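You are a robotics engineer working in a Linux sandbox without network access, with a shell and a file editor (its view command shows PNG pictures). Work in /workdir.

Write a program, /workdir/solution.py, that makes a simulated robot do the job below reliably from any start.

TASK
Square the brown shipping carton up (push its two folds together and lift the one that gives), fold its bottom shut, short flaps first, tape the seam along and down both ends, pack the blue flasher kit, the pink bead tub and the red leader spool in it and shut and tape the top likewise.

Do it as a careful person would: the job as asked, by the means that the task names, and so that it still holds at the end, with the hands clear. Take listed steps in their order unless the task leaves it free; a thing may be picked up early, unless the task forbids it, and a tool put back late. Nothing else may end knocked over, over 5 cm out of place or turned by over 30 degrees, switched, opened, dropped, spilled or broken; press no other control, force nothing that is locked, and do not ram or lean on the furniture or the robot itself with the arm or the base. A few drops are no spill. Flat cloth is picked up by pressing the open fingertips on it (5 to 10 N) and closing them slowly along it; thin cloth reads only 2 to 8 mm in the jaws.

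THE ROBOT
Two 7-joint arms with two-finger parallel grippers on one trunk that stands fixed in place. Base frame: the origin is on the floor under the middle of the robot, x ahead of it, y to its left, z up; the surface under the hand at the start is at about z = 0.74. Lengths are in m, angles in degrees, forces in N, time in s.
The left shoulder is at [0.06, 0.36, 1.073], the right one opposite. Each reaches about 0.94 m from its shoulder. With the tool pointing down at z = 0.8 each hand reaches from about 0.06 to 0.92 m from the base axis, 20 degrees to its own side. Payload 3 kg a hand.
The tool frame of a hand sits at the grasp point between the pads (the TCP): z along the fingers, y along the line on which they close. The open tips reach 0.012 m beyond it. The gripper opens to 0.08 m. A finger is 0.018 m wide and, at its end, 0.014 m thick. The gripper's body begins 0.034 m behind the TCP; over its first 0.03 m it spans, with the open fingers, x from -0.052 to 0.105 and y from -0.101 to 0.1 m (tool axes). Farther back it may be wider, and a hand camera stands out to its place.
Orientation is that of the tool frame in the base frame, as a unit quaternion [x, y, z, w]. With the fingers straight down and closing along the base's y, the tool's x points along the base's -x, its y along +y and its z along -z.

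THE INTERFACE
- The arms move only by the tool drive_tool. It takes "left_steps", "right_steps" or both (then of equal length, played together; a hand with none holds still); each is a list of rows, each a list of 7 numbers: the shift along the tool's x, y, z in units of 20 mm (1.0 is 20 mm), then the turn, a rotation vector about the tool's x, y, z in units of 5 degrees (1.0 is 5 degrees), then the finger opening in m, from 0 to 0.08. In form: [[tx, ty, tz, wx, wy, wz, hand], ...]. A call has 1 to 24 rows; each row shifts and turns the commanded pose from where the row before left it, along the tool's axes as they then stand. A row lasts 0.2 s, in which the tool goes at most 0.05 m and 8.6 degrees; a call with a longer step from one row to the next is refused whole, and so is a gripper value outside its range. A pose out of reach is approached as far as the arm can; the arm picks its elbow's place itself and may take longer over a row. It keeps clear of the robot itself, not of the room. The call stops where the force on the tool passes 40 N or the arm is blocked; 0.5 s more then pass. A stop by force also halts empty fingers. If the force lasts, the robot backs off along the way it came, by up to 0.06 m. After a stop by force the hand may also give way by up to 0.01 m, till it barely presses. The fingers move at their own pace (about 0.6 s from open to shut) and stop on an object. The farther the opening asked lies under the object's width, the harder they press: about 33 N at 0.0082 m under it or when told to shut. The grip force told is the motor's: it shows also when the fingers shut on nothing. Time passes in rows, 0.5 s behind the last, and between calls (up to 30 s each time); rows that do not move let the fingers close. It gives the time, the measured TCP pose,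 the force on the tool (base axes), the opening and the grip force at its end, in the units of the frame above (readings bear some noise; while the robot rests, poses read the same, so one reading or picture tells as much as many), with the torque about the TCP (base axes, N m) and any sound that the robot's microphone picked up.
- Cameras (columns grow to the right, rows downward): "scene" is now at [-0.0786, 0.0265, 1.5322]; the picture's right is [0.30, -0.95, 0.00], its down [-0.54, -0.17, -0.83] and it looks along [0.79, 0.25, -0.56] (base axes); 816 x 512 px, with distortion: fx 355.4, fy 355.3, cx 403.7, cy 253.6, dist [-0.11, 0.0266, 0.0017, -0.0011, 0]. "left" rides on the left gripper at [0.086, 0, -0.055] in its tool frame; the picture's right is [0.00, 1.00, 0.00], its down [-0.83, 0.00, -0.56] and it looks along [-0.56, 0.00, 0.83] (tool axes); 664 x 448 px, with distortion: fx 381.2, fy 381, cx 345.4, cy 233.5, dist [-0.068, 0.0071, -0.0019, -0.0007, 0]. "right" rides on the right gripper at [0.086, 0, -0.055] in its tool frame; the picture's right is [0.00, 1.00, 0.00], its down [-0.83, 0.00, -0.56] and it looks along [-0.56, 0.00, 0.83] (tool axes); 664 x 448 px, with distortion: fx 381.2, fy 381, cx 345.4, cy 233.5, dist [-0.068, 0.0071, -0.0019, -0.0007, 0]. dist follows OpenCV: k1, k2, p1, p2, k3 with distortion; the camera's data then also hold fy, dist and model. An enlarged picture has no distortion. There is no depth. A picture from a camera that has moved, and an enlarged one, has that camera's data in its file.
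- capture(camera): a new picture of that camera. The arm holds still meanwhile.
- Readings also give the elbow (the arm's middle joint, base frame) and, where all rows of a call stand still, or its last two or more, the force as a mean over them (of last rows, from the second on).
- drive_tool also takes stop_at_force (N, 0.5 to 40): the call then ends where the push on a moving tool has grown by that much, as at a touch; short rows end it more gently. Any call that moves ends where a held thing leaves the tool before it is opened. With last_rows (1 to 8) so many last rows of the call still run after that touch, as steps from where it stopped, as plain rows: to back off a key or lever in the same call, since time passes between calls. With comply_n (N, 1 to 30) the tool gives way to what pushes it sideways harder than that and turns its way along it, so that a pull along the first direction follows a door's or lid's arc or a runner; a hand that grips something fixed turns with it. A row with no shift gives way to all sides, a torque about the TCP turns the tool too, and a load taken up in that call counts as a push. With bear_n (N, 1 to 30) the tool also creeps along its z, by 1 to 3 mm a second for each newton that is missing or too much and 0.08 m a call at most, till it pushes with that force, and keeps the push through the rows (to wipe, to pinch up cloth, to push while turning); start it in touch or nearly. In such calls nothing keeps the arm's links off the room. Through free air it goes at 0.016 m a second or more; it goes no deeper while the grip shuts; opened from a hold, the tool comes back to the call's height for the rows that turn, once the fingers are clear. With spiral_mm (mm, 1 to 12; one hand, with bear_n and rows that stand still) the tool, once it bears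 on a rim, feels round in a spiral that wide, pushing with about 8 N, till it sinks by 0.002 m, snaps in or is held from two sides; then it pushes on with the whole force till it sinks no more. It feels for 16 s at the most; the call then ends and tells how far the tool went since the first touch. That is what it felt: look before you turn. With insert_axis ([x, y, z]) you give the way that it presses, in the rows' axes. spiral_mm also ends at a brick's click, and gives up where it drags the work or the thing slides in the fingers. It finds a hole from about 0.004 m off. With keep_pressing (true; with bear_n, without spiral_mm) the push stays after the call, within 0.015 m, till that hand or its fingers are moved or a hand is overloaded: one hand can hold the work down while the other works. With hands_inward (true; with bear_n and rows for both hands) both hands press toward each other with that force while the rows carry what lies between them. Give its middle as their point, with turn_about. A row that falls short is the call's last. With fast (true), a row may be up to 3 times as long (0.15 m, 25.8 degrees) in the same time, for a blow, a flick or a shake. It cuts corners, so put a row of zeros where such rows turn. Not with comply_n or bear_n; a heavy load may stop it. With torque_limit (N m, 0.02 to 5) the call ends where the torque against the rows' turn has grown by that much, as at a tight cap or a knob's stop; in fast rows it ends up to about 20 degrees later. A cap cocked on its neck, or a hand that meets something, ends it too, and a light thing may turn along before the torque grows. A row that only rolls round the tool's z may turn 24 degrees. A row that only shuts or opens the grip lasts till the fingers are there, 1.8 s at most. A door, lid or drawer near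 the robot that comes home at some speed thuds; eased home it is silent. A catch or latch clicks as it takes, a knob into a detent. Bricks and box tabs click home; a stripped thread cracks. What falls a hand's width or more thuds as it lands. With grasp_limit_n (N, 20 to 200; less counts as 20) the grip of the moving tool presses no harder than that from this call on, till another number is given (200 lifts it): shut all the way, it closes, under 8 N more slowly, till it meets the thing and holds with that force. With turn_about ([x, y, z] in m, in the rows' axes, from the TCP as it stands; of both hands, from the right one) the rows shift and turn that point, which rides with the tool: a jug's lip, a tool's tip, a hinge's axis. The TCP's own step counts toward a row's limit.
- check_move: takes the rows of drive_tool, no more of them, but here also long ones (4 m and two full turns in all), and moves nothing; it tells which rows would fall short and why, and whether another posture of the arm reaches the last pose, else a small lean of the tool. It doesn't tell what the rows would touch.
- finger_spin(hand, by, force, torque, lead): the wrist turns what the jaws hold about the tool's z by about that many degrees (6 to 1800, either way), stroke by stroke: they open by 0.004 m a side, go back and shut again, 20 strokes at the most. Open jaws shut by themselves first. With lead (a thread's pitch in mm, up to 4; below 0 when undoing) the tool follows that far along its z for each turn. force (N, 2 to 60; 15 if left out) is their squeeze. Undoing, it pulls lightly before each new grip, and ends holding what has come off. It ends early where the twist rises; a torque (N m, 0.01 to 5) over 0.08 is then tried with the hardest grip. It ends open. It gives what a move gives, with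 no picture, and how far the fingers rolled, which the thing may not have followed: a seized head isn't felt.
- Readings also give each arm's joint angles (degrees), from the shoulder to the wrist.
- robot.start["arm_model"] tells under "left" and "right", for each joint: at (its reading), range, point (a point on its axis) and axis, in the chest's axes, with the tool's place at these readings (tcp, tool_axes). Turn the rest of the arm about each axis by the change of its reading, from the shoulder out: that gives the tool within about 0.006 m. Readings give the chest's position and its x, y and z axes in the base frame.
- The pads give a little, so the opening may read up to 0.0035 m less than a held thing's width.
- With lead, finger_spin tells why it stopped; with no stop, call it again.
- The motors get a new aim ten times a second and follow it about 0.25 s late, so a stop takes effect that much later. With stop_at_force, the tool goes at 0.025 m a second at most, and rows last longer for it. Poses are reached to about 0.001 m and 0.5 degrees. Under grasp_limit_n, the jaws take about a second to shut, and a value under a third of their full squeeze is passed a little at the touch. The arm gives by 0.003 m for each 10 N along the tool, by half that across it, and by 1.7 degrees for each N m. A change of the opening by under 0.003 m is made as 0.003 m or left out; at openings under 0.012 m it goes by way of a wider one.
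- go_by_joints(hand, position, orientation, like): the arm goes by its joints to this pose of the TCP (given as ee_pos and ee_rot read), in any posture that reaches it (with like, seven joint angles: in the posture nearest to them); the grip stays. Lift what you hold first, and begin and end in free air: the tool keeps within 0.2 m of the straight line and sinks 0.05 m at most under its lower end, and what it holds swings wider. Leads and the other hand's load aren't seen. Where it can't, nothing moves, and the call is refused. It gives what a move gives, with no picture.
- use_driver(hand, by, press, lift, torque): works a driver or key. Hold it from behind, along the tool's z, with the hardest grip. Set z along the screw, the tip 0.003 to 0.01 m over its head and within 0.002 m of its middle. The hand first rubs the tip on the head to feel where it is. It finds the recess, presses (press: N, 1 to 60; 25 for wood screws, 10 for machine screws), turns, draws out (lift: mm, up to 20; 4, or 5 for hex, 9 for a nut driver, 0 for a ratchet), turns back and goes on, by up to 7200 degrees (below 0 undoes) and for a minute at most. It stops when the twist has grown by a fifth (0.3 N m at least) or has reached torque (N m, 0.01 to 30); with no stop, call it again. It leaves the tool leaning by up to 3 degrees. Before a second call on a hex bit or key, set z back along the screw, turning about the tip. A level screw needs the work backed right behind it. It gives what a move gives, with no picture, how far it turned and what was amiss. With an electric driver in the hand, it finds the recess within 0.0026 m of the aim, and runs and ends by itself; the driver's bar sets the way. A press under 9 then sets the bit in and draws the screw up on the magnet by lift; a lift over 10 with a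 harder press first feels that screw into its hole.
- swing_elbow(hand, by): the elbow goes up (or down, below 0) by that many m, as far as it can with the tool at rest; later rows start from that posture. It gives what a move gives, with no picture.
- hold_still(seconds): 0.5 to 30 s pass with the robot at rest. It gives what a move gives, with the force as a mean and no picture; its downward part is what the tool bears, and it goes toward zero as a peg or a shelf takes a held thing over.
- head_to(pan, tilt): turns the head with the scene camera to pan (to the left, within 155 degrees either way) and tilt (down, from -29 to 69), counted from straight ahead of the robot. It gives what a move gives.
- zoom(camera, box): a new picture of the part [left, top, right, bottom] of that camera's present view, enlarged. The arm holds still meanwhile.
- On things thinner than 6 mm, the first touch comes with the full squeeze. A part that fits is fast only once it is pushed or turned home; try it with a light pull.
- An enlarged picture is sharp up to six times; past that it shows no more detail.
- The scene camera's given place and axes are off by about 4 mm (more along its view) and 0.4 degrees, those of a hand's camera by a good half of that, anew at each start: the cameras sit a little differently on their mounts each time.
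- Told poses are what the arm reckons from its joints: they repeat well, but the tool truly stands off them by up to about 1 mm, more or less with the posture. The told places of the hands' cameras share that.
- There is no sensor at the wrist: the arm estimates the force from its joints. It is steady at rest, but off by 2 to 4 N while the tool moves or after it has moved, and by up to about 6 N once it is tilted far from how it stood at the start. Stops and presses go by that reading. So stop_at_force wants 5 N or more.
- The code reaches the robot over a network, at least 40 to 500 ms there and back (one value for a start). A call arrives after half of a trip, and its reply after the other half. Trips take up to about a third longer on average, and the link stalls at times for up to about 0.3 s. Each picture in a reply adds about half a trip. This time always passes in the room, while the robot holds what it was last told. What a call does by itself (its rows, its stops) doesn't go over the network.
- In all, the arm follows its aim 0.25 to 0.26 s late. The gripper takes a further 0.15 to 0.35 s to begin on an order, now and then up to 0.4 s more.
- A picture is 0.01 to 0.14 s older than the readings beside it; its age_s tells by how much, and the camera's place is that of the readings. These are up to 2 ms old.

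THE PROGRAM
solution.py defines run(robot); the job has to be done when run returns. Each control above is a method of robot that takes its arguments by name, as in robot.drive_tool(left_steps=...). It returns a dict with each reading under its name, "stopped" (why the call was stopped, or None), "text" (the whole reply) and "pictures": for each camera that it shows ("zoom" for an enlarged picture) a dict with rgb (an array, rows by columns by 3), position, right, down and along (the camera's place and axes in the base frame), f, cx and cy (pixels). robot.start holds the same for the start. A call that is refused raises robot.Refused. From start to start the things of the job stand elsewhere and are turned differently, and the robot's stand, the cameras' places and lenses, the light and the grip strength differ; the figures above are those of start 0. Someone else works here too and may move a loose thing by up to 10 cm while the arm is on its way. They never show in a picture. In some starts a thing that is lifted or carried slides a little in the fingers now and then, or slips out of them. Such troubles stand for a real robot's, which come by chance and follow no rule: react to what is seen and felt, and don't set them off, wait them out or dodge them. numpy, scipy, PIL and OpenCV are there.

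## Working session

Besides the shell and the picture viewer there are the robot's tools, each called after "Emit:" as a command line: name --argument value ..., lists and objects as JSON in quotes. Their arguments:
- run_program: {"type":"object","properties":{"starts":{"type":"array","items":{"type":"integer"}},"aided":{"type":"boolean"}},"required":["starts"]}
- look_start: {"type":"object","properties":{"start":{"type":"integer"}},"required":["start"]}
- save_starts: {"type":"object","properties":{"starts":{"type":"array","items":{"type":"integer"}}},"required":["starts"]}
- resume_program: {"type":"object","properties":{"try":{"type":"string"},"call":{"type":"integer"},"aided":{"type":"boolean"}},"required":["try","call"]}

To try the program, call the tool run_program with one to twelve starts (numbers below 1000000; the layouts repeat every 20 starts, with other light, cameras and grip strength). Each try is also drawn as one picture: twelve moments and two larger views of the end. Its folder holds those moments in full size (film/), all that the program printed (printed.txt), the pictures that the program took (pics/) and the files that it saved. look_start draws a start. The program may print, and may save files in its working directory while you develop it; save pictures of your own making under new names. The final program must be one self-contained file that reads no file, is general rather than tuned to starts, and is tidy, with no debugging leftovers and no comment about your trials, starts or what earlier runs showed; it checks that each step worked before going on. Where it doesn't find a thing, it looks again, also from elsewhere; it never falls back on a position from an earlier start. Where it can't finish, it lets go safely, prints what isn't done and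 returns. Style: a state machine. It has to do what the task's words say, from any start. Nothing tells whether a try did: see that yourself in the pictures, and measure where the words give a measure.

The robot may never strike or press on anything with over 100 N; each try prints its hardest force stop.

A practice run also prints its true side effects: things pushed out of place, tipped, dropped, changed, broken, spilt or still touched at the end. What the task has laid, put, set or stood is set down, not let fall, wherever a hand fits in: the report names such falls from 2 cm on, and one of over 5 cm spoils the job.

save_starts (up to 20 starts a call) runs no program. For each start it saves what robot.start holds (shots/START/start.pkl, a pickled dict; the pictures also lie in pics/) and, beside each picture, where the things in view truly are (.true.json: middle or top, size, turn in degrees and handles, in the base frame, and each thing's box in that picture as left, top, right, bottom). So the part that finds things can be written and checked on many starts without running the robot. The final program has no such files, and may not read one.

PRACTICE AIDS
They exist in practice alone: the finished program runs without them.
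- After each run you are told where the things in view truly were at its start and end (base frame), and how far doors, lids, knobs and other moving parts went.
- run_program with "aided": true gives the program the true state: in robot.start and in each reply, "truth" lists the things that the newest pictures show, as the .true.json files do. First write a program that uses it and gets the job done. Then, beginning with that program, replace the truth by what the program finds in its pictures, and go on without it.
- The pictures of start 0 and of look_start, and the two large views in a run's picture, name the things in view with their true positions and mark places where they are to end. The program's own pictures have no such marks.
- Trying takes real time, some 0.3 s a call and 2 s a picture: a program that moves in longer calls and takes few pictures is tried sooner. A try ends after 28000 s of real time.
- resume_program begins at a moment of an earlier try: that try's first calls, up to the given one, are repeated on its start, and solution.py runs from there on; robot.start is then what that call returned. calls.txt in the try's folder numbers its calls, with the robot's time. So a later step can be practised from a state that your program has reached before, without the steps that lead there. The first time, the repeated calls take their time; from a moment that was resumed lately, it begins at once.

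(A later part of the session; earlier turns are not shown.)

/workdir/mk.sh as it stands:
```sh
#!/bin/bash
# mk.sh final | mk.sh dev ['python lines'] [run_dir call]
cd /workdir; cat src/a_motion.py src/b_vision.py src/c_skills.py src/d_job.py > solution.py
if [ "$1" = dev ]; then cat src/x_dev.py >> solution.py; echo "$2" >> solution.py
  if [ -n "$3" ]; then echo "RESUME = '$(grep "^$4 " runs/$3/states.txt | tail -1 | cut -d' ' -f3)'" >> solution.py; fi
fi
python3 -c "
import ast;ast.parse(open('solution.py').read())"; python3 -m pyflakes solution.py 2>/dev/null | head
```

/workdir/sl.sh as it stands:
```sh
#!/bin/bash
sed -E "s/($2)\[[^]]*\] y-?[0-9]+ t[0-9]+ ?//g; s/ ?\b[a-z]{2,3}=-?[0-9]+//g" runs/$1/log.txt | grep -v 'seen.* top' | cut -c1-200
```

```bash
cd /workdir; ./sl.sh 104_start21 'kit|C|gun|tub' | grep -v 'as was asked\|width\|^-- pack' | tail -n +8 | head -100
```

```text
  close 35 upright [515 187 -13] 0.89 spool[0.403, 0.175, 0.756] y-90 t0 
!! 50 pack: laid on its side
  true spool[0.403, 0.175, 0.756] y-90 t0 
  seen 58 rolling [414  70  89] 0.81 0s
  close 64 rolling [407  73  91] 0.78 spool[0.403, 0.175, 0.756] y-90 t0 
CASE (0.45, 0.11, 50, 0.08)
  stop 77 pack:1541/lower_item:1732 stopped in row 11 (left hand): the force on the tool passed its limit at 80 N (the readings are from after the [] [-0.  0.  1.] [-2.  0. -1.] [0.47  0.068 0.794] [ 
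!! 77 pack: stopped in row 11 (left hand): the force on the tool passed its limit at 80 N (the readings are from after the stop); the commanded pose is now the measured one
  true spool[0.403, 0.175, 0.756] y-90 t0 
  seen 85 rolling [451  44 -39] 0.88 0s
  close 91 rolling [454  46 -34] 0.72 spool[0.403, 0.175, 0.756] y-90 t0 
  inside 103 ('rolling', array([ 0.393, -0.182,  0.777]), 'u 0.004 w -0.034') spool[0.403, 0.175, 0.756] y-90 t0 
  true spool[0.403, 0.175, 0.756] y-90 t0 
  seen 108 upright [405 174  -2] 0.85 1s
  close 114 upright [406 176  -2] 0.90 spool[0.403, 0.175, 0.756] y-90 t0 
!! 129 pack: laid on its side
  true spool[0.417, 0.073, 0.768] y-90 t90 
  seen 137 rolling [420  74  90] 0.88 1s
  close 143 rolling [417  74  90] 0.76 spool[0.417, 0.073, 0.768] y-90 t90 
CASE (0.47, 0.11, 45, 0.1)
  stop 148 pack:1541/lower_item:1723 stopped in row 4 (left hand): the held thing left the tool; the commanded pose is now the measured one [] [ 0. -1. -0.] [-2. -1. -1.] [0.416 0.076 0.904] [ 0.45  -
!! 148 pack: stopped in row 4 (left hand): the held thing left the tool; the commanded pose is now the measured one
  true spool[0.465, 0.05, 0.756] y180 t180 
  seen 158 upright [469  49   1] 0.91 1s
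  close 164 upright [469  51   4] 0.90 spool[0.465, 0.05, 0.756] y180 t180 
!! 179 pack: laid on its side
  true spool[0.414, 0.08, 0.768] y91 t90 
  seen 187 rolling [418  81  91] 0.91 1s
  close 193 rolling [414  81  90] 0.78 spool[0.414, 0.08, 0.768] y91 t90 
CASE (0.46, 0.115, 60, 0.085)
     198 pack:1541/lower_item:1723  thud  [-1. -0.  0.] g0 [ -19  -25   -2  132    9   76 -113]
  stop 198 pack:1541/lower_item:1723 stopped in row 5 (left hand): the held thing left the tool; the commanded pose is now the measured one [] [-1. -0.  1.] [-1. -0.  0.] [0.414 0.082 0.97 ] [ 0.45  -
!! 198 pack: stopped in row 5 (left hand): the held thing left the tool; the commanded pose is now the measured one
  true spool[0.574, 0.081, 0.756] y178 t180 
  seen 208 upright [579  79  -3] 0.91 1s
  close 214 upright [578  81  -3] 0.90 
  stop 219 pack:1541/lower_item:1716 stopped in row 6 (left hand): the held thing left the tool; the commanded pose is now the measured one [] [ 0.  1. -1.] [-1. -1. -0.] [0.424 0.075 0.826] [ 0.45  -
!! 219 pack: stopped in row 6 (left hand): the held thing left the tool; the commanded pose is now the measured one
  true spool[0.424, 0.084, 0.756] y178 t180 
  seen 229 upright [428  83  -1] 0.93 1s
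  close 235 upright [427  85   1] 0.90 spool[0.424, 0.084, 0.756] y178 t180 
!! 250 pack: laid on its side
  true spool[0.417, 0.076, 0.768] y90 t90 
  seen 258 rolling [421  77  91] 0.91 1s
  close 264 rolling [417  77  90] 0.74 spool[0.417, 0.076, 0.768] y90 t90 
CASE (0.42, 0.115, 120, 0.08)
!! 279 pack: case set
  true spool[0.462, -0.017, 0.768] y33 t90 
  seen 287 rolling [465 -18  33] 0.87 1s
  true spool[0.489, 0.08, 0.768] y70 t90 
  seen 304 rolling [493  79  69] 0.89 1s
  close 310 rolling [490  81  70] 0.74 spool[0.489, 0.08, 0.768] y70 t90 
CASE (0.42, 0.12, 90, 0.105)
!! 325 pack: case set
  true spool[0.413, -0.057, 0.768] y2 t90 
  seen 333 rolling [416 -57 180] 0.74 1s
  true spool[0.417, 0.023, 0.768] y2 t90 
  seen 350 rolling [421  22   1] 0.87 1s
  true spool[0.429, 0.104, 0.768] y0 t90 
  seen 367 rolling [433 103   0] 0.86 1s
  close 373 rolling [432 105   0] 0.70 spool[0.429, 0.104, 0.768] y0 t90 
CASE (0.42, 0.12, 105, 0.095)
!! 388 pack: case set
  true spool[0.439, -0.044, 0.768] y17 t90 
  seen 396 rolling [442 -44  18] 0.75 1s
  true spool[0.448, 0.035, 0.768] y17 t90 
  seen 413 rolling [452  33  17] 0.85 1s
  close 419 rolling [451  36  17] 0.80 spool[0.448, 0.035, 0.768] y17 t90 
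CASE (0.4, 0.11, 140, 0.1)
!! 434 pack: case set
  true spool[0.468, -0.028, 0.768] y52 t90 
  seen 442 rolling [472 -29  51] 0.85 1s
  true spool[0.49, 0.05, 0.768] y78 t90 
  seen 459 rolling [493  49  76] 0.87 1s
  close 465 rolling [490  51  78] 0.70 spool[0.49, 0.05, 0.768] y78 t90 
  inside 478 ('rolling', array([ 0.461, -0.198,  0.777]), 'u -0.001 w 0.027') spool[0.466, -0.195, 0.802] y-179 t90 
  true spool[0.466, -0.195, 0.802] y-179 t90 
-- fold_short top call 478 t 1347
!! 478 Not done: fold the top shut; tape the top; put the tape gun back
  true 
```

```bash
cd /workdir; ./mk.sh final; cp solution.py dev/final_105.py; awk 'length>150' solution.py | head; grep -n "open(\|pickle\|truth" solution.py | head
```

```text
        if any(coverage(view, lifted.bodies(pose), model.colours) > 0.45 and coverage(view, lifted.bodies(pose), model.marks) > 0.06 for view in views):
```

Emit:
run_program --starts '[51,53,54,56,40,43,44,48,50,52,55,57]'

```text
start 51: the program ran to its end; ended at 1062 s after 456 calls; force stops 0; side effects: none; picture: runs/105_start51/film.png
truly, at the start (base frame, m): brown shipping carton middle [0.469, 0.034, 0.742], turned -97.0 degrees; blue flasher kit middle [0.59, 0.238, 0.755], turned -15.0 degrees; brown shipping carton inside top [0.425, 0.039, 0.818], turned -97.0 degrees; pink bead tub middle [0.484, 0.228, 0.757], turned -90.0 degrees; red leader spool middle [0.348, 0.222, 0.756], turned -109.0 degrees; carton leaflet middle [0.787, -0.136, 0.873], turned -79.0 degrees; brown shipping carton back top flap middle [0.539, -0.126, 0.751], turned to 0.0 degrees (shut 90.0, open 0.0); brown shipping carton back wall middle [0.451, -0.115, 0.751], turned to 178.0 degrees (shut 90.0, open 0.0); brown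 shipping carton front top flap middle [0.558, 0.022, 0.742], turned to 0.0 degrees (shut 90.0, open 0.0); brown shipping carton left bottom flap middle [0.39, 0.079, 0.748], turned to 0.0 degrees (shut 90.0, open 0.0); red tape gun middle [0.467, -0.339, 0.769], turned 3.0 degrees; brown shipping carton left wall middle [0.474, 0.068, 0.748], turned to 2.0 degrees (shut 90.0, open 0.0); brown shipping carton left top flap middle [0.558, 0.058, 0.748], turned to 0.0 degrees (shut 90.0, open 0.0); brown shipping carton front bottom flap middle [0.381, 0.045, 0.742], turned to 0.0 degrees (shut 90.0, open 0.0); brown shipping carton back bottom flap middle [0.362, -0.104, 0.751], turned to 0.0 degrees (shut 90.0, open 0.0)
truly, at the end (base frame, m): brown shipping carton middle [0.527, -0.07, 0.792], turned -91.0 degrees; red tape gun middle [0.466, -0.342, 0.769], turned 3.0 degrees; brown shipping carton right top flap middle [0.449, -0.143, 0.839], turned to 90.0 degrees (shut 90.0, open 0.0); brown shipping carton right wall middle [0.448, -0.181, 0.792], turned to 90.0 degrees (shut 90.0, open 0.0); brown shipping carton left top flap middle [0.451, 0.004, 0.839], turned to 90.0 degrees (shut 90.0, open 0.0); brown shipping carton back top flap middle [0.411, -0.069, 0.843], turned to 90.3 degrees (shut 90.0, open 0.0); brown shipping carton front top flap middle [0.488, -0.07, 0.843], turned to 90.3 degrees (shut 90.0, open 0.0); brown shipping carton left wall middle [0.451, 0.042, 0.792], turned to 90.0 degrees (shut 90.0, open 0.0); brown shipping carton right bottom flap middle [0.449, -0.143, 0.745], turned to 89.7 degrees (shut 90.0, open 0.0); brown shipping carton back wall middle [0.373, -0.068, 0.792], turned to 90.0 degrees (shut 90.0, open 0.0); brown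 shipping carton back bottom flap middle [0.411, -0.069, 0.742], turned to 90.0 degrees (shut 90.0, open 0.0)
truly, parts that move: brown shipping carton back top flap turns from 90 (shut) to 0 (open) degrees: 0 at the start, -88.6 to 90.3 on the way, 90.3 at the end; brown shipping carton back wall turns from 90 (shut) to 0 (open) degrees: 178 at the start, 45 to 178 on the way, 90 at the end; brown shipping carton front top flap turns from 90 (shut) to 0 (open) degrees: 0 at the start, -88.7 to 90.3 on the way, 90.3 at the end; brown shipping carton left bottom flap turns from 90 (shut) to 0 (open) degrees: 0 at the start, 0 to 108.1 on the way, 89.7 at the end; brown shipping carton left wall turns from 90 (shut) to 0 (open) degrees: 2 at the start, 2 to 135 on the way, 90 at the end; brown shipping carton left top flap turns from 90 (shut) to 0 (open) degrees: 0 at the start, 0 to 110.5 on the way, 90 at the end; brown shipping carton front bottom flap turns from 90 (shut) to 0 (open) degrees: 0 at the start, 0 to 90.3 on the way, 90 at the end; brown shipping carton back bottom flap turns from 90 (shut) to 0 (open) degrees: 0 at the start, 0 to 90.3 on the way, 90 at the end
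The carton is packed and taped.

start 53: the program ran to its end; ended at 935 s after 458 calls; force stops 0; side effects: none; picture: runs/105_start53/film.png
truly, at the start (base frame, m): brown shipping carton middle [0.42, -0.005, 0.742], turned -90.0 degrees; blue flasher kit middle [0.562, 0.195, 0.755], turned 97.0 degrees; brown shipping carton inside top [0.375, -0.005, 0.818], turned -90.0 degrees; pink bead tub middle [0.475, 0.21, 0.757], turned -90.0 degrees; red leader spool middle [0.38, 0.205, 0.756], turned -90.0 degrees; brown shipping carton back top flap middle [0.509, -0.155, 0.751], turned to 0.0 degrees (shut 90.0, open 0.0); brown shipping carton back wall middle [0.42, -0.155, 0.751], turned to 178.0 degrees (shut 90.0, open 0.0); brown shipping carton front top flap middle [0.509, -0.005, 0.742], turned to 0.0 degrees (shut 90.0, open 0.0); brown shipping carton left top flap middle [0.505, 0.03, 0.748], turned to 0.0 degrees (shut 90.0, open 0.0); brown shipping carton left wall middle [0.42, 0.03, 0.748], turned to 2.0 degrees (shut 90.0, open 0.0); brown shipping carton back bottom flap middle [0.331, -0.155, 0.751], turned to 0.0 degrees (shut 90.0, open 0.0); brown shipping carton front bottom flap middle [0.331, -0.005, 0.742], turned to 0.0 degrees (shut 90.0, open 0.0); brown shipping carton left bottom flap middle [0.335, 0.03, 0.748], turned to 0.0 degrees (shut 90.0, open 0.0); carton leaflet middle [0.8, -0.08, 0.873], turned -90.0 degrees; red tape gun middle [0.46, -0.39, 0.769], turned 10.0 degrees
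truly, at the end (base frame, m): brown shipping carton middle [0.529, -0.119, 0.792], turned -90.0 degrees; red tape gun middle [0.46, -0.388, 0.769], turned 10.0 degrees; brown shipping carton right top flap middle [0.452, -0.192, 0.839], turned to 90.0 degrees (shut 90.0, open 0.0); brown shipping carton right wall middle [0.451, -0.23, 0.792], turned to 90.0 degrees (shut 90.0, open 0.0); brown shipping carton left top flap middle [0.452, -0.045, 0.839], turned to 90.0 degrees (shut 90.0, open 0.0); brown shipping carton back top flap middle [0.413, -0.118, 0.843], turned to 90.3 degrees (shut 90.0, open 0.0); brown shipping carton front top flap middle [0.49, -0.119, 0.843], turned to 90.3 degrees (shut 90.0, open 0.0); brown shipping carton left wall middle [0.452, -0.006, 0.792], turned to 90.0 degrees (shut 90.0, open 0.0); brown shipping carton right bottom flap middle [0.452, -0.192, 0.745], turned to 89.7 degrees (shut 90.0, open 0.0); brown shipping carton back wall middle [0.375, -0.118, 0.792], turned to 90.0 degrees (shut 90.0, open 0.0); orange club t-shirt middle [0.689, -0.586, 0.779], its own corners (two of the hem, then the upper outer ends) [[0.593, -0.601, 0.746], [0.682, -0.619, 0.746], [0.762, -0.649, 0.745], [0.653, -0.504, 0.745]], the middle of its top edge [0.788, -0.549, 0.755], 21% lying open
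truly, parts that move: brown shipping carton back top flap turns from 90 (shut) to 0 (open) degrees: 0 at the start, -87.8 to 90.3 on the way, 90.3 at the end; brown shipping carton back wall turns from 90 (shut) to 0 (open) degrees: 178 at the start, 45 to 178 on the way, 90 at the end; brown shipping carton front top flap turns from 90 (shut) to 0 (open) degrees: 0 at the start, -87.8 to 90.3 on the way, 90.3 at the end; brown shipping carton left top flap turns from 90 (shut) to 0 (open) degrees: 0 at the start, 0 to 111.5 on the way, 90 at the end; brown shipping carton left wall turns from 90 (shut) to 0 (open) degrees: 2 at the start, 2 to 135 on the way, 90 at the end; brown shipping carton back bottom flap turns from 90 (shut) to 0 (open) degrees: 0 at the start, 0 to 90.3 on the way, 90 at the end; brown shipping carton front bottom flap turns from 90 (shut) to 0 (open) degrees: 0 at the start, 0 to 90.3 on the way, 90 at the end; brown shipping carton left bottom flap turns from 90 (shut) to 0 (open) degrees: 0 at the start, 0 to 113.9 on the way, 89.7 at the end
The carton is packed and taped.

start 54: the program ran to its end; ended at 951 s after 471 calls; force stops 0; side effects: none; picture: runs/105_start54/film.png
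truly, at the start (base frame, m): brown shipping carton middle [0.457, -0.049, 0.742], turned -97.0 degrees; blue flasher kit middle [0.652, 0.145, 0.755], turned -50.0 degrees; brown shipping carton inside top [0.413, -0.044, 0.818], turned -97.0 degrees; pink bead tub middle [0.501, 0.139, 0.757], turned -93.0 degrees; red leader spool middle [0.399, 0.188, 0.756], turned -104.0 degrees; brown shipping carton back top flap middle [0.527, -0.209, 0.751], turned to 0.0 degrees (shut 90.0, open 0.0); carton leaflet middle [0.821, -0.164, 0.873], turned -90.0 degrees; brown shipping carton back wall middle [0.439, -0.198, 0.751], turned to 178.0 degrees (shut 90.0, open 0.0); brown shipping carton front top flap middle [0.545, -0.06, 0.742], turned to 0.0 degrees (shut 90.0, open 0.0); red tape gun middle [0.517, -0.426, 0.769], turned 16.0 degrees; brown shipping carton left top flap middle [0.546, -0.025, 0.748], turned to 0.0 degrees (shut 90.0, open 0.0); brown shipping carton left wall middle [0.461, -0.015, 0.748], turned to 2.0 degrees (shut 90.0, open 0.0); brown shipping carton back bottom flap middle [0.351, -0.188, 0.751], turned to 0.0 degrees (shut 90.0, open 0.0); brown shipping carton left bottom flap middle [0.377, -0.004, 0.748], turned to 0.0 degrees (shut 90.0, open 0.0); brown shipping carton front bottom flap middle [0.369, -0.039, 0.742], turned to 0.0 degrees (shut 90.0, open 0.0)
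truly, at the end (base frame, m): brown shipping carton middle [0.526, -0.157, 0.792], turned -90.0 degrees; red tape gun middle [0.518, -0.43, 0.769], turned 15.0 degrees; brown shipping carton right top flap middle [0.449, -0.231, 0.839], turned to 90.0 degrees (shut 90.0, open 0.0); brown shipping carton right wall middle [0.448, -0.269, 0.792], turned to 90.0 degrees (shut 90.0, open 0.0); brown shipping carton left top flap middle [0.449, -0.083, 0.839], turned to 90.0 degrees (shut 90.0, open 0.0); brown shipping carton front top flap middle [0.487, -0.157, 0.843], turned to 90.3 degrees (shut 90.0, open 0.0); brown shipping carton back top flap middle [0.41, -0.157, 0.843], turned to 90.3 degrees (shut 90.0, open 0.0); brown shipping carton left wall middle [0.449, -0.045, 0.792], turned to 90.0 degrees (shut 90.0, open 0.0); brown shipping carton back wall middle [0.372, -0.157, 0.792], turned to 90.0 degrees (shut 90.0, open 0.0); orange club t-shirt middle [0.739, -0.636, 0.779], its own corners (two of the hem, then the upper outer ends) [[0.642, -0.652, 0.746], [0.731, -0.669, 0.746], [0.812, -0.7, 0.745], [0.703, -0.555, 0.745]], the middle of its top edge [0.838, -0.599, 0.755], 21% lying open; brown shipping carton back bottom flap middle [0.41, -0.157, 0.742], turned to 90.0 degrees (shut 90.0, open 0.0)
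truly, parts that move: brown shipping carton back top flap turns from 90 (shut) to 0 (open) degrees: 0 at the start, -87.5 to 90.3 on the way, 90.3 at the end; brown shipping carton back wall turns from 90 (shut) to 0 (open) degrees: 178 at the start, 45 to 178 on the way, 90 at the end; brown shipping carton front top flap turns from 90 (shut) to 0 (open) degrees: 0 at the start, -88.8 to 90.3 on the way, 90.3 at the end; brown shipping carton left top flap turns from 90 (shut) to 0 (open) degrees: 0 at the start, 0 to 109.6 on the way, 90 at the end; brown shipping carton left wall turns from 90 (shut) to 0 (open) degrees: 2 at the start, 2 to 135 on the way, 90 at the end; brown shipping carton back bottom flap turns from 90 (shut) to 0 (open) degrees: 0 at the start, 0 to 90.3 on the way, 90 at the end; brown shipping carton left bottom flap turns from 90 (shut) to 0 (open) degrees: 0 at the start, 0 to 106.1 on the way, 89.7 at the end; brown shipping carton front bottom flap turns from 90 (shut) to 0 (open) degrees: 0 at the start, 0 to 90.3 on the way, 90 at the end
pack: the thing is no longer where it was
The carton is packed and taped.

start 56: the program ran to its end; ended at 976 s after 478 calls; force stops 0; side effects: none; picture: runs/105_start56/film.png
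truly, at the start (base frame, m): brown shipping carton middle [0.445, 0.055, 0.742], turned -76.0 degrees; blue flasher kit middle [0.642, 0.318, 0.755], turned -54.0 degrees; brown shipping carton inside top [0.402, 0.044, 0.818], turned -76.0 degrees; pink bead tub middle [0.511, 0.255, 0.757], turned -74.0 degrees; red leader spool middle [0.413, 0.232, 0.756], turned -108.0 degrees; brown shipping carton back wall middle [0.48, -0.091, 0.751], turned to 178.0 degrees (shut 90.0, open 0.0); brown shipping carton back top flap middle [0.567, -0.07, 0.751], turned to 0.0 degrees (shut 90.0, open 0.0); brown shipping carton left wall middle [0.437, 0.089, 0.748], turned to 2.0 degrees (shut 90.0, open 0.0); brown shipping carton front top flap middle [0.531, 0.076, 0.742], turned to 0.0 degrees (shut 90.0, open 0.0); brown shipping carton left top flap middle [0.519, 0.109, 0.748], turned to 0.0 degrees (shut 90.0, open 0.0); brown shipping carton back bottom flap middle [0.394, -0.112, 0.751], turned to 0.0 degrees (shut 90.0, open 0.0); brown shipping carton front bottom flap middle [0.359, 0.034, 0.742], turned to 0.0 degrees (shut 90.0, open 0.0); brown shipping carton left bottom flap middle [0.354, 0.069, 0.748], turned to 0.0 degrees (shut 90.0, open 0.0); red tape gun middle [0.506, -0.297, 0.769], turned 20.0 degrees; carton leaflet middle [0.866, 0.012, 0.873], turned -74.0 degrees
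truly, at the end (base frame, m): brown shipping carton middle [0.526, -0.027, 0.792], turned -90.0 degrees; red tape gun middle [0.506, -0.296, 0.769], turned 20.0 degrees; brown shipping carton right top flap middle [0.449, -0.1, 0.839], turned to 90.0 degrees (shut 90.0, open 0.0); brown shipping carton right wall middle [0.449, -0.139, 0.792], turned to 90.0 degrees (shut 90.0, open 0.0); brown shipping carton left top flap middle [0.449, 0.047, 0.839], turned to 90.0 degrees (shut 90.0, open 0.0); brown shipping carton left wall middle [0.449, 0.085, 0.792], turned to 90.0 degrees (shut 90.0, open 0.0); brown shipping carton front top flap middle [0.488, -0.027, 0.843], turned to 90.2 degrees (shut 90.0, open 0.0); brown shipping carton back top flap middle [0.41, -0.027, 0.843], turned to 90.3 degrees (shut 90.0, open 0.0); brown shipping carton back wall middle [0.372, -0.027, 0.792], turned to 90.0 degrees (shut 90.0, open 0.0); brown shipping carton back bottom flap middle [0.411, -0.027, 0.742], turned to 90.0 degrees (shut 90.0, open 0.0)
truly, parts that move: brown shipping carton back wall turns from 90 (shut) to 0 (open) degrees: 178 at the start, 45.1 to 178 on the way, 90 at the end; brown shipping carton back top flap turns from 90 (shut) to 0 (open) degrees: 0 at the start, -89.8 to 90.3 on the way, 90.3 at the end; brown shipping carton left wall turns from 90 (shut) to 0 (open) degrees: 2 at the start, 2 to 134.9 on the way, 90 at the end; brown shipping carton front top flap turns from 90 (shut) to 0 (open) degrees: 0 at the start, -89.1 to 90.3 on the way, 90.2 at the end; brown shipping carton left top flap turns from 90 (shut) to 0 (open) degrees: 0 at the start, 0 to 109.9 on the way, 90 at the end; brown shipping carton back bottom flap turns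 from 90 (shut) to 0 (open) degrees: 0 at the start, 0 to 90.3 on the way, 90 at the end; brown shipping carton front bottom flap turns from 90 (shut) to 0 (open) degrees: 0 at the start, 0 to 90.3 on the way, 90 at the end; brown shipping carton left bottom flap turns from 90 (shut) to 0 (open) degrees: 0 at the start, 0 to 111.7 on the way, 89.7 at the end
pack: stopped in row 4 (left hand): the held thing left the tool; the commanded pose is now the measured one
The carton is packed and taped.

start 40: the program ran to its end; ended at 981 s after 473 calls; force stops 0; side effects: none; picture: runs/105_start40/film.png
truly, at the start (base frame, m): brown shipping carton middle [0.587, -0.047, 0.742], turned -85.0 degrees; blue flasher kit middle [0.748, 0.19, 0.755], turned 27.0 degrees; brown shipping carton inside top [0.543, -0.051, 0.818], turned -85.0 degrees; pink bead tub middle [0.622, 0.13, 0.757], turned -90.0 degrees; red leader spool middle [0.499, 0.186, 0.756], turned -101.0 degrees; brown shipping carton back top flap middle [0.689, -0.189, 0.751], turned to 0.0 degrees (shut 90.0, open 0.0); brown shipping carton back wall middle [0.6, -0.196, 0.751], turned to 178.0 degrees (shut 90.0, open 0.0); red tape gun middle [0.625, -0.404, 0.769], turned 8.0 degrees; brown shipping carton right bottom flap middle [0.519, -0.239, 0.744], turned to -0.0 degrees (shut 90.0, open 0.0); brown shipping carton back bottom flap middle [0.512, -0.204, 0.751], turned to 0.0 degrees (shut 90.0, open 0.0); brown shipping carton front top flap middle [0.676, -0.039, 0.742], turned to 0.0 degrees (shut 90.0, open 0.0); brown shipping carton left top flap middle [0.669, -0.005, 0.748], turned to 0.0 degrees (shut 90.0, open 0.0); brown shipping carton left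 wall middle [0.584, -0.012, 0.748], turned to 2.0 degrees (shut 90.0, open 0.0); brown shipping carton front bottom flap middle [0.499, -0.055, 0.742], turned to 0.0 degrees (shut 90.0, open 0.0); carton leaflet middle [0.955, -0.16, 0.873], turned -99.0 degrees; brown shipping carton left bottom flap middle [0.5, -0.019, 0.748], turned to 0.0 degrees (shut 90.0, open 0.0)
truly, at the end (base frame, m): brown shipping carton middle [0.591, -0.134, 0.792], turned -90.0 degrees; red tape gun middle [0.623, -0.405, 0.769], turned 7.0 degrees; brown shipping carton right top flap middle [0.514, -0.207, 0.839], turned to 90.0 degrees (shut 90.0, open 0.0); brown shipping carton right wall middle [0.513, -0.245, 0.792], turned to 90.0 degrees (shut 90.0, open 0.0); brown shipping carton left top flap middle [0.514, -0.06, 0.839], turned to 90.0 degrees (shut 90.0, open 0.0); brown shipping carton front top flap middle [0.553, -0.134, 0.843], turned to 90.3 degrees (shut 90.0, open 0.0); brown shipping carton back top flap middle [0.475, -0.133, 0.843], turned to 90.3 degrees (shut 90.0, open 0.0); brown shipping carton left wall middle [0.515, -0.022, 0.792], turned to 90.0 degrees (shut 90.0, open 0.0); brown shipping carton back wall middle [0.437, -0.133, 0.792], turned to 90.0 degrees (shut 90.0, open 0.0); brown shipping carton back bottom flap middle [0.475, -0.133, 0.742], turned to 90.0 degrees (shut 90.0, open 0.0); orange club t-shirt middle [0.839, -0.636, 0.779], its own corners (two of the hem, then the upper outer ends) [[0.743, -0.651, 0.746], [0.832, -0.669, 0.746], [0.912, -0.699, 0.745], [0.803, -0.554, 0.745]], the middle of its top edge [0.938, -0.599, 0.755], 21% lying open
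truly, parts that move: brown shipping carton back top flap turns from 90 (shut) to 0 (open) degrees: 0 at the start, -86.9 to 90.3 on the way, 90.3 at the end; brown shipping carton back wall turns from 90 (shut) to 0 (open) degrees: 178 at the start, 45 to 178 on the way, 90 at the end; brown shipping carton right bottom flap turns from 90 (shut) to 0 (open) degrees: -0 at the start, -0 to 114.5 on the way, 89.7 at the end; brown shipping carton back bottom flap turns from 90 (shut) to 0 (open) degrees: 0 at the start, 0 to 90.3 on the way, 90 at the end; brown shipping carton front top flap turns from 90 (shut) to 0 (open) degrees: 0 at the start, -88.4 to 90.3 on the way, 90.3 at the end; brown shipping carton left top flap turns from 90 (shut) to 0 (open) degrees: 0 at the start, 0 to 107 on the way, 90 at the end; brown shipping carton left wall turns from 90 (shut) to 0 (open) degrees: 2 at the start, 2 to 135 on the way, 90 at the end; brown shipping carton front bottom flap turns from 90 (shut) to 0 (open) degrees: 0 at the start, 0 to 90.3 on the way, 90 at the end
pack: the thing is no longer where it was
The carton is packed and taped.

start 43: the program ran to its end; ended at 1091 s after 476 calls; force stops 1, the hardest at 47 N; side effects: none; picture: runs/105_start43/film.png
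truly, at the start (base frame, m): brown shipping carton middle [0.589, 0.0, 0.742], turned -96.0 degrees; blue flasher kit middle [0.747, 0.252, 0.755], turned 48.0 degrees; brown shipping carton inside top [0.545, 0.005, 0.818], turned -96.0 degrees; pink bead tub middle [0.622, 0.22, 0.757], turned -107.0 degrees; red leader spool middle [0.539, 0.186, 0.756], turned -90.0 degrees; brown shipping carton back top flap middle [0.663, -0.158, 0.751], turned to 0.0 degrees (shut 90.0, open 0.0); brown shipping carton back wall middle [0.574, -0.149, 0.751], turned to 178.0 degrees (shut 90.0, open 0.0); carton leaflet middle [0.924, -0.137, 0.873], turned -77.0 degrees; brown shipping carton front top flap middle [0.678, -0.009, 0.742], turned to 0.0 degrees (shut 90.0, open 0.0); brown shipping carton back bottom flap middle [0.486, -0.14, 0.751], turned to 0.0 degrees (shut 90.0, open 0.0); brown shipping carton right bottom flap middle [0.486, -0.175, 0.744], turned to -0.0 degrees (shut 90.0, open 0.0); brown shipping carton left top flap middle [0.677, 0.027, 0.748], turned to 0.0 degrees (shut 90.0, open 0.0); red tape gun middle [0.593, -0.379, 0.769], turned 5.0 degrees; brown shipping carton left wall middle [0.593, 0.035, 0.748], turned to 2.0 degrees (shut 90.0, open 0.0); brown shipping carton left bottom flap middle [0.508, 0.044, 0.748], turned to 0.0 degrees (shut 90.0, open 0.0); brown shipping carton front bottom flap middle [0.501, 0.009, 0.742], turned to 0.0 degrees (shut 90.0, open 0.0)
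truly, at the end (base frame, m): brown shipping carton middle [0.591, -0.11, 0.792], turned -90.0 degrees; red tape gun middle [0.593, -0.383, 0.769], turned 5.0 degrees; brown shipping carton right top flap middle [0.513, -0.183, 0.839], turned to 90.0 degrees (shut 90.0, open 0.0); brown shipping carton right wall middle [0.513, -0.222, 0.792], turned to 89.9 degrees (shut 90.0, open 0.0); brown shipping carton front top flap middle [0.552, -0.11, 0.843], turned to 90.3 degrees (shut 90.0, open 0.0); brown shipping carton back top flap middle [0.475, -0.109, 0.843], turned to 90.3 degrees (shut 90.0, open 0.0); brown shipping carton left top flap middle [0.514, -0.036, 0.839], turned to 90.0 degrees (shut 90.0, open 0.0); brown shipping carton left wall middle [0.515, 0.002, 0.792], turned to 89.9 degrees (shut 90.0, open 0.0); brown shipping carton back wall middle [0.437, -0.109, 0.792], turned to 90.1 degrees (shut 90.0, open 0.0); brown shipping carton back bottom flap middle [0.475, -0.109, 0.742], turned to 90.0 degrees (shut 90.0, open 0.0)
truly, parts that move: brown shipping carton back top flap turns from 90 (shut) to 0 (open) degrees: 0 at the start, -88.6 to 90.3 on the way, 90.3 at the end; brown shipping carton back wall turns from 90 (shut) to 0 (open) degrees: 178 at the start, 45 to 178 on the way, 90.1 at the end; brown shipping carton front top flap turns from 90 (shut) to 0 (open) degrees: 0 at the start, -89.7 to 90.3 on the way, 90.3 at the end; brown shipping carton back bottom flap turns from 90 (shut) to 0 (open) degrees: 0 at the start, 0 to 90.3 on the way, 90 at the end; brown shipping carton right bottom flap turns from 90 (shut) to 0 (open) degrees: -0 at the start, -0 to 112.9 on the way, 89.7 at the end; brown shipping carton left top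 flap turns from 90 (shut) to 0 (open) degrees: 0 at the start, 0 to 104 on the way, 90 at the end; brown shipping carton left wall turns from 90 (shut) to 0 (open) degrees: 2 at the start, 2 to 135 on the way, 89.9 at the end; brown shipping carton left bottom flap turns from 90 (shut) to 0 (open) degrees: 0 at the start, 0 to 107.1 on the way, 89.7 at the end
open_up: stopped in row 1 (right hand): the force on the tool passed its limit at 47 N (the readings are from after the stop); the commanded pose is now the measured one
The carton is packed and taped.

start 44: the program ran to its end; ended at 980 s after 473 calls; force stops 0; side effects: none; picture: runs/105_start44/film.png
truly, at the start (base frame, m): brown shipping carton middle [0.562, -0.054, 0.742], turned -78.0 degrees; blue flasher kit middle [0.695, 0.237, 0.755], turned 104.0 degrees; brown shipping carton inside top [0.518, -0.064, 0.818], turned -78.0 degrees; pink bead tub middle [0.572, 0.16, 0.757], turned -53.0 degrees; red leader spool middle [0.474, 0.116, 0.756], turned -86.0 degrees; brown shipping carton back wall middle [0.594, -0.201, 0.751], turned to 178.0 degrees (shut 90.0, open 0.0); brown shipping carton back top flap middle [0.681, -0.182, 0.751], turned to 0.0 degrees (shut 90.0, open 0.0); brown shipping carton back bottom flap middle [0.507, -0.22, 0.751], turned to 0.0 degrees (shut 90.0, open 0.0); red tape gun middle [0.576, -0.41, 0.769], turned 23.0 degrees; brown shipping carton front top flap middle [0.649, -0.035, 0.742], turned to 0.0 degrees (shut 90.0, open 0.0); carton leaflet middle [0.884, -0.062, 0.873], turned -87.0 degrees; brown shipping carton left wall middle [0.554, -0.02, 0.748], turned to 2.0 degrees (shut 90.0, open 0.0); brown shipping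 carton left top flap middle [0.637, -0.002, 0.748], turned to 0.0 degrees (shut 90.0, open 0.0); brown shipping carton front bottom flap middle [0.475, -0.073, 0.742], turned to 0.0 degrees (shut 90.0, open 0.0); brown shipping carton left bottom flap middle [0.471, -0.038, 0.748], turned to 0.0 degrees (shut 90.0, open 0.0)
truly, at the end (base frame, m): brown shipping carton middle [0.531, -0.141, 0.792], turned -90.0 degrees; red tape gun middle [0.575, -0.413, 0.769], turned 23.0 degrees; brown shipping carton right top flap middle [0.453, -0.214, 0.839], turned to 90.0 degrees (shut 90.0, open 0.0); brown shipping carton right wall middle [0.453, -0.253, 0.792], turned to 90.0 degrees (shut 90.0, open 0.0); brown shipping carton left top flap middle [0.454, -0.067, 0.839], turned to 90.0 degrees (shut 90.0, open 0.0); brown shipping carton left wall middle [0.455, -0.029, 0.792], turned to 90.0 degrees (shut 90.0, open 0.0); brown shipping carton front top flap middle [0.493, -0.141, 0.843], turned to 90.3 degrees (shut 90.0, open 0.0); brown shipping carton back top flap middle [0.415, -0.14, 0.843], turned to 90.3 degrees (shut 90.0, open 0.0); orange club t-shirt middle [0.789, -0.636, 0.779], its own corners (two of the hem, then the upper outer ends) [[0.693, -0.651, 0.746], [0.782, -0.669, 0.746], [0.862, -0.699, 0.745], [0.753, -0.554, 0.745]], the middle of its top edge [0.888, -0.599, 0.755], 21% lying open; brown shipping carton back wall middle [0.377, -0.14, 0.792], turned to 90.1 degrees (shut 90.0, open 0.0); shirt basket middle [0.79, -0.64, 0.772], turned -90.0 degrees
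truly, parts that move: brown shipping carton back wall turns from 90 (shut) to 0 (open) degrees: 178 at the start, 45.2 to 178 on the way, 90.1 at the end; brown shipping carton back top flap turns from 90 (shut) to 0 (open) degrees: 0 at the start, -88.1 to 90.3 on the way, 90.3 at the end; brown shipping carton back bottom flap turns from 90 (shut) to 0 (open) degrees: 0 at the start, 0 to 90.3 on the way, 90 at the end; brown shipping carton front top flap turns from 90 (shut) to 0 (open) degrees: 0 at the start, -87.7 to 90.3 on the way, 90.3 at the end; brown shipping carton left wall turns from 90 (shut) to 0 (open) degrees: 2 at the start, 2 to 134.8 on the way, 90 at the end; brown shipping carton left top flap turns from 90 (shut) to 0 (open) degrees: 0 at the start, 0 to 107.4 on the way, 90 at the end; brown shipping carton front bottom flap turns from 90 (shut) to 0 (open) degrees: 0 at the start, 0 to 90.3 on the way, 90 at the end; brown shipping carton left bottom flap turns from 90 (shut) to 0 (open) degrees: 0 at the start, 0 to 110.5 on the way, 89.7 at the end
pack: the thing is no longer where it was
The carton is packed and taped.

start 48: the program ran to its end; ended at 1051 s after 478 calls; force stops 0; side effects: none; picture: runs/105_start48/film.png
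truly, at the start (base frame, m): brown shipping carton middle [0.42, 0.05, 0.742], turned -95.0 degrees; blue flasher kit middle [0.568, 0.291, 0.755], turned -91.0 degrees; brown shipping carton inside top [0.376, 0.054, 0.818], turned -95.0 degrees; pink bead tub middle [0.459, 0.244, 0.757], turned -108.0 degrees; red leader spool middle [0.376, 0.239, 0.756], turned -86.0 degrees; brown shipping carton back top flap middle [0.494, -0.107, 0.751], turned to 0.0 degrees (shut 90.0, open 0.0); brown shipping carton back wall middle [0.406, -0.099, 0.751], turned to 178.0 degrees (shut 90.0, open 0.0); brown shipping carton front top flap middle [0.509, 0.042, 0.742], turned to 0.0 degrees (shut 90.0, open 0.0); brown shipping carton left top flap middle [0.508, 0.077, 0.748], turned to 0.0 degrees (shut 90.0, open 0.0); brown shipping carton left wall middle [0.424, 0.085, 0.748], turned to 2.0 degrees (shut 90.0, open 0.0); brown shipping carton back bottom flap middle [0.318, -0.091, 0.751], turned to 0.0 degrees (shut 90.0, open 0.0); brown shipping carton front bottom flap middle [0.332, 0.059, 0.742], turned to 0.0 degrees (shut 90.0, open 0.0); brown shipping carton left bottom flap middle [0.339, 0.093, 0.748], turned to 0.0 degrees (shut 90.0, open 0.0); red tape gun middle [0.491, -0.337, 0.769], turned 6.0 degrees; carton leaflet middle [0.809, 0.098, 0.873], turned -100.0 degrees
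truly, at the end (base frame, m): brown shipping carton middle [0.526, -0.068, 0.792], turned -90.0 degrees; red tape gun middle [0.494, -0.338, 0.769], turned 5.0 degrees; brown shipping carton right top flap middle [0.449, -0.143, 0.839], turned to 90.0 degrees (shut 90.0, open 0.0); brown shipping carton right wall middle [0.449, -0.181, 0.792], turned to 89.0 degrees (shut 90.0, open 0.0); brown shipping carton left top flap middle [0.45, 0.004, 0.839], turned to 90.0 degrees (shut 90.0, open 0.0); brown shipping carton back top flap middle [0.411, -0.071, 0.843], turned to 90.3 degrees (shut 90.0, open 0.0); brown shipping carton front top flap middle [0.488, -0.068, 0.843], turned to 90.3 degrees (shut 90.0, open 0.0); brown shipping carton left wall middle [0.449, 0.042, 0.792], turned to 89.0 degrees (shut 90.0, open 0.0); brown shipping carton right bottom flap middle [0.449, -0.143, 0.745], turned to 89.7 degrees (shut 90.0, open 0.0); brown shipping carton back wall middle [0.373, -0.071, 0.792], turned to 91.0 degrees (shut 90.0, open 0.0); orange club t-shirt middle [0.689, -0.536, 0.779], its own corners (two of the hem, then the upper outer ends) [[0.593, -0.551, 0.746], [0.682, -0.569, 0.746], [0.762, -0.599, 0.745], [0.653, -0.454, 0.745]], the middle of its top edge [0.788, -0.499, 0.755], 21% lying open; shirt basket middle [0.69, -0.54, 0.772], turned -90.0 degrees
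truly, parts that move: brown shipping carton back top flap turns from 90 (shut) to 0 (open) degrees: 0 at the start, -88.1 to 90.3 on the way, 90.3 at the end; brown shipping carton back wall turns from 90 (shut) to 0 (open) degrees: 178 at the start, 45 to 178 on the way, 91 at the end; brown shipping carton front top flap turns from 90 (shut) to 0 (open) degrees: 0 at the start, -87.3 to 90.3 on the way, 90.3 at the end; brown shipping carton left top flap turns from 90 (shut) to 0 (open) degrees: 0 at the start, 0 to 109.7 on the way, 90 at the end; brown shipping carton left wall turns from 90 (shut) to 0 (open) degrees: 2 at the start, 2 to 135 on the way, 89 at the end; brown shipping carton back bottom flap turns from 90 (shut) to 0 (open) degrees: 0 at the start, 0 to 90.3 on the way, 90 at the end; brown shipping carton front bottom flap turns from 90 (shut) to 0 (open) degrees: 0 at the start, 0 to 90.3 on the way, 90 at the end; brown shipping carton left bottom flap turns from 90 (shut) to 0 (open) degrees: 0 at the start, 0 to 107.8 on the way, 89.7 at the end
pack: stopped in row 6 (left hand): the held thing left the tool; the commanded pose is now the measured one
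The carton is packed and taped.

start 50: the program ran to its end; ended at 945 s after 473 calls; force stops 0; side effects: none; picture: runs/105_start50/film.png
truly, at the start (base frame, m): brown shipping carton middle [0.496, 0.081, 0.742], turned -86.0 degrees; blue flasher kit middle [0.703, 0.218, 0.755], turned 94.0 degrees; brown shipping carton inside top [0.452, 0.078, 0.818], turned -86.0 degrees; pink bead tub middle [0.561, 0.291, 0.757], turned -95.0 degrees; red leader spool middle [0.469, 0.279, 0.756], turned -113.0 degrees; brown shipping carton back top flap middle [0.596, -0.062, 0.751], turned to 0.0 degrees (shut 90.0, open 0.0); carton leaflet middle [0.874, -0.091, 0.873], turned -74.0 degrees; brown shipping carton back wall middle [0.507, -0.068, 0.751], turned to 178.0 degrees (shut 90.0, open 0.0); red tape gun middle [0.529, -0.315, 0.769], turned 7.0 degrees; brown shipping carton back bottom flap middle [0.419, -0.075, 0.751], turned to 0.0 degrees (shut 90.0, open 0.0); brown shipping carton front top flap middle [0.585, 0.088, 0.742], turned to 0.0 degrees (shut 90.0, open 0.0); brown shipping carton left top flap middle [0.578, 0.122, 0.748], turned to 0.0 degrees (shut 90.0, open 0.0); brown shipping carton left wall middle [0.494, 0.116, 0.748], turned to 2.0 degrees (shut 90.0, open 0.0); brown shipping carton front bottom flap middle [0.408, 0.075, 0.742], turned to 0.0 degrees (shut 90.0, open 0.0); brown shipping carton left bottom flap middle [0.409, 0.11, 0.748], turned to 0.0 degrees (shut 90.0, open 0.0)
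truly, at the end (base frame, m): brown shipping carton middle [0.535, -0.045, 0.792], turned -90.0 degrees; red tape gun middle [0.528, -0.316, 0.769], turned 7.0 degrees; brown shipping carton right top flap middle [0.457, -0.12, 0.839], turned to 90.0 degrees (shut 90.0, open 0.0); brown shipping carton right wall middle [0.457, -0.158, 0.792], turned to 88.8 degrees (shut 90.0, open 0.0); brown shipping carton left top flap middle [0.459, 0.028, 0.839], turned to 90.0 degrees (shut 90.0, open 0.0); brown shipping carton back top flap middle [0.419, -0.047, 0.843], turned to 90.3 degrees (shut 90.0, open 0.0); brown shipping carton front top flap middle [0.497, -0.045, 0.843], turned to 90.2 degrees (shut 90.0, open 0.0); brown shipping carton left wall middle [0.459, 0.066, 0.792], turned to 88.8 degrees (shut 90.0, open 0.0); brown shipping carton right bottom flap middle [0.457, -0.12, 0.745], turned to 89.7 degrees (shut 90.0, open 0.0); brown shipping carton back wall middle [0.381, -0.047, 0.792], turned to 91.2 degrees (shut 90.0, open 0.0); brown shipping carton back bottom flap middle [0.419, -0.047, 0.742], turned to 90.0 degrees (shut 90.0, open 0.0)
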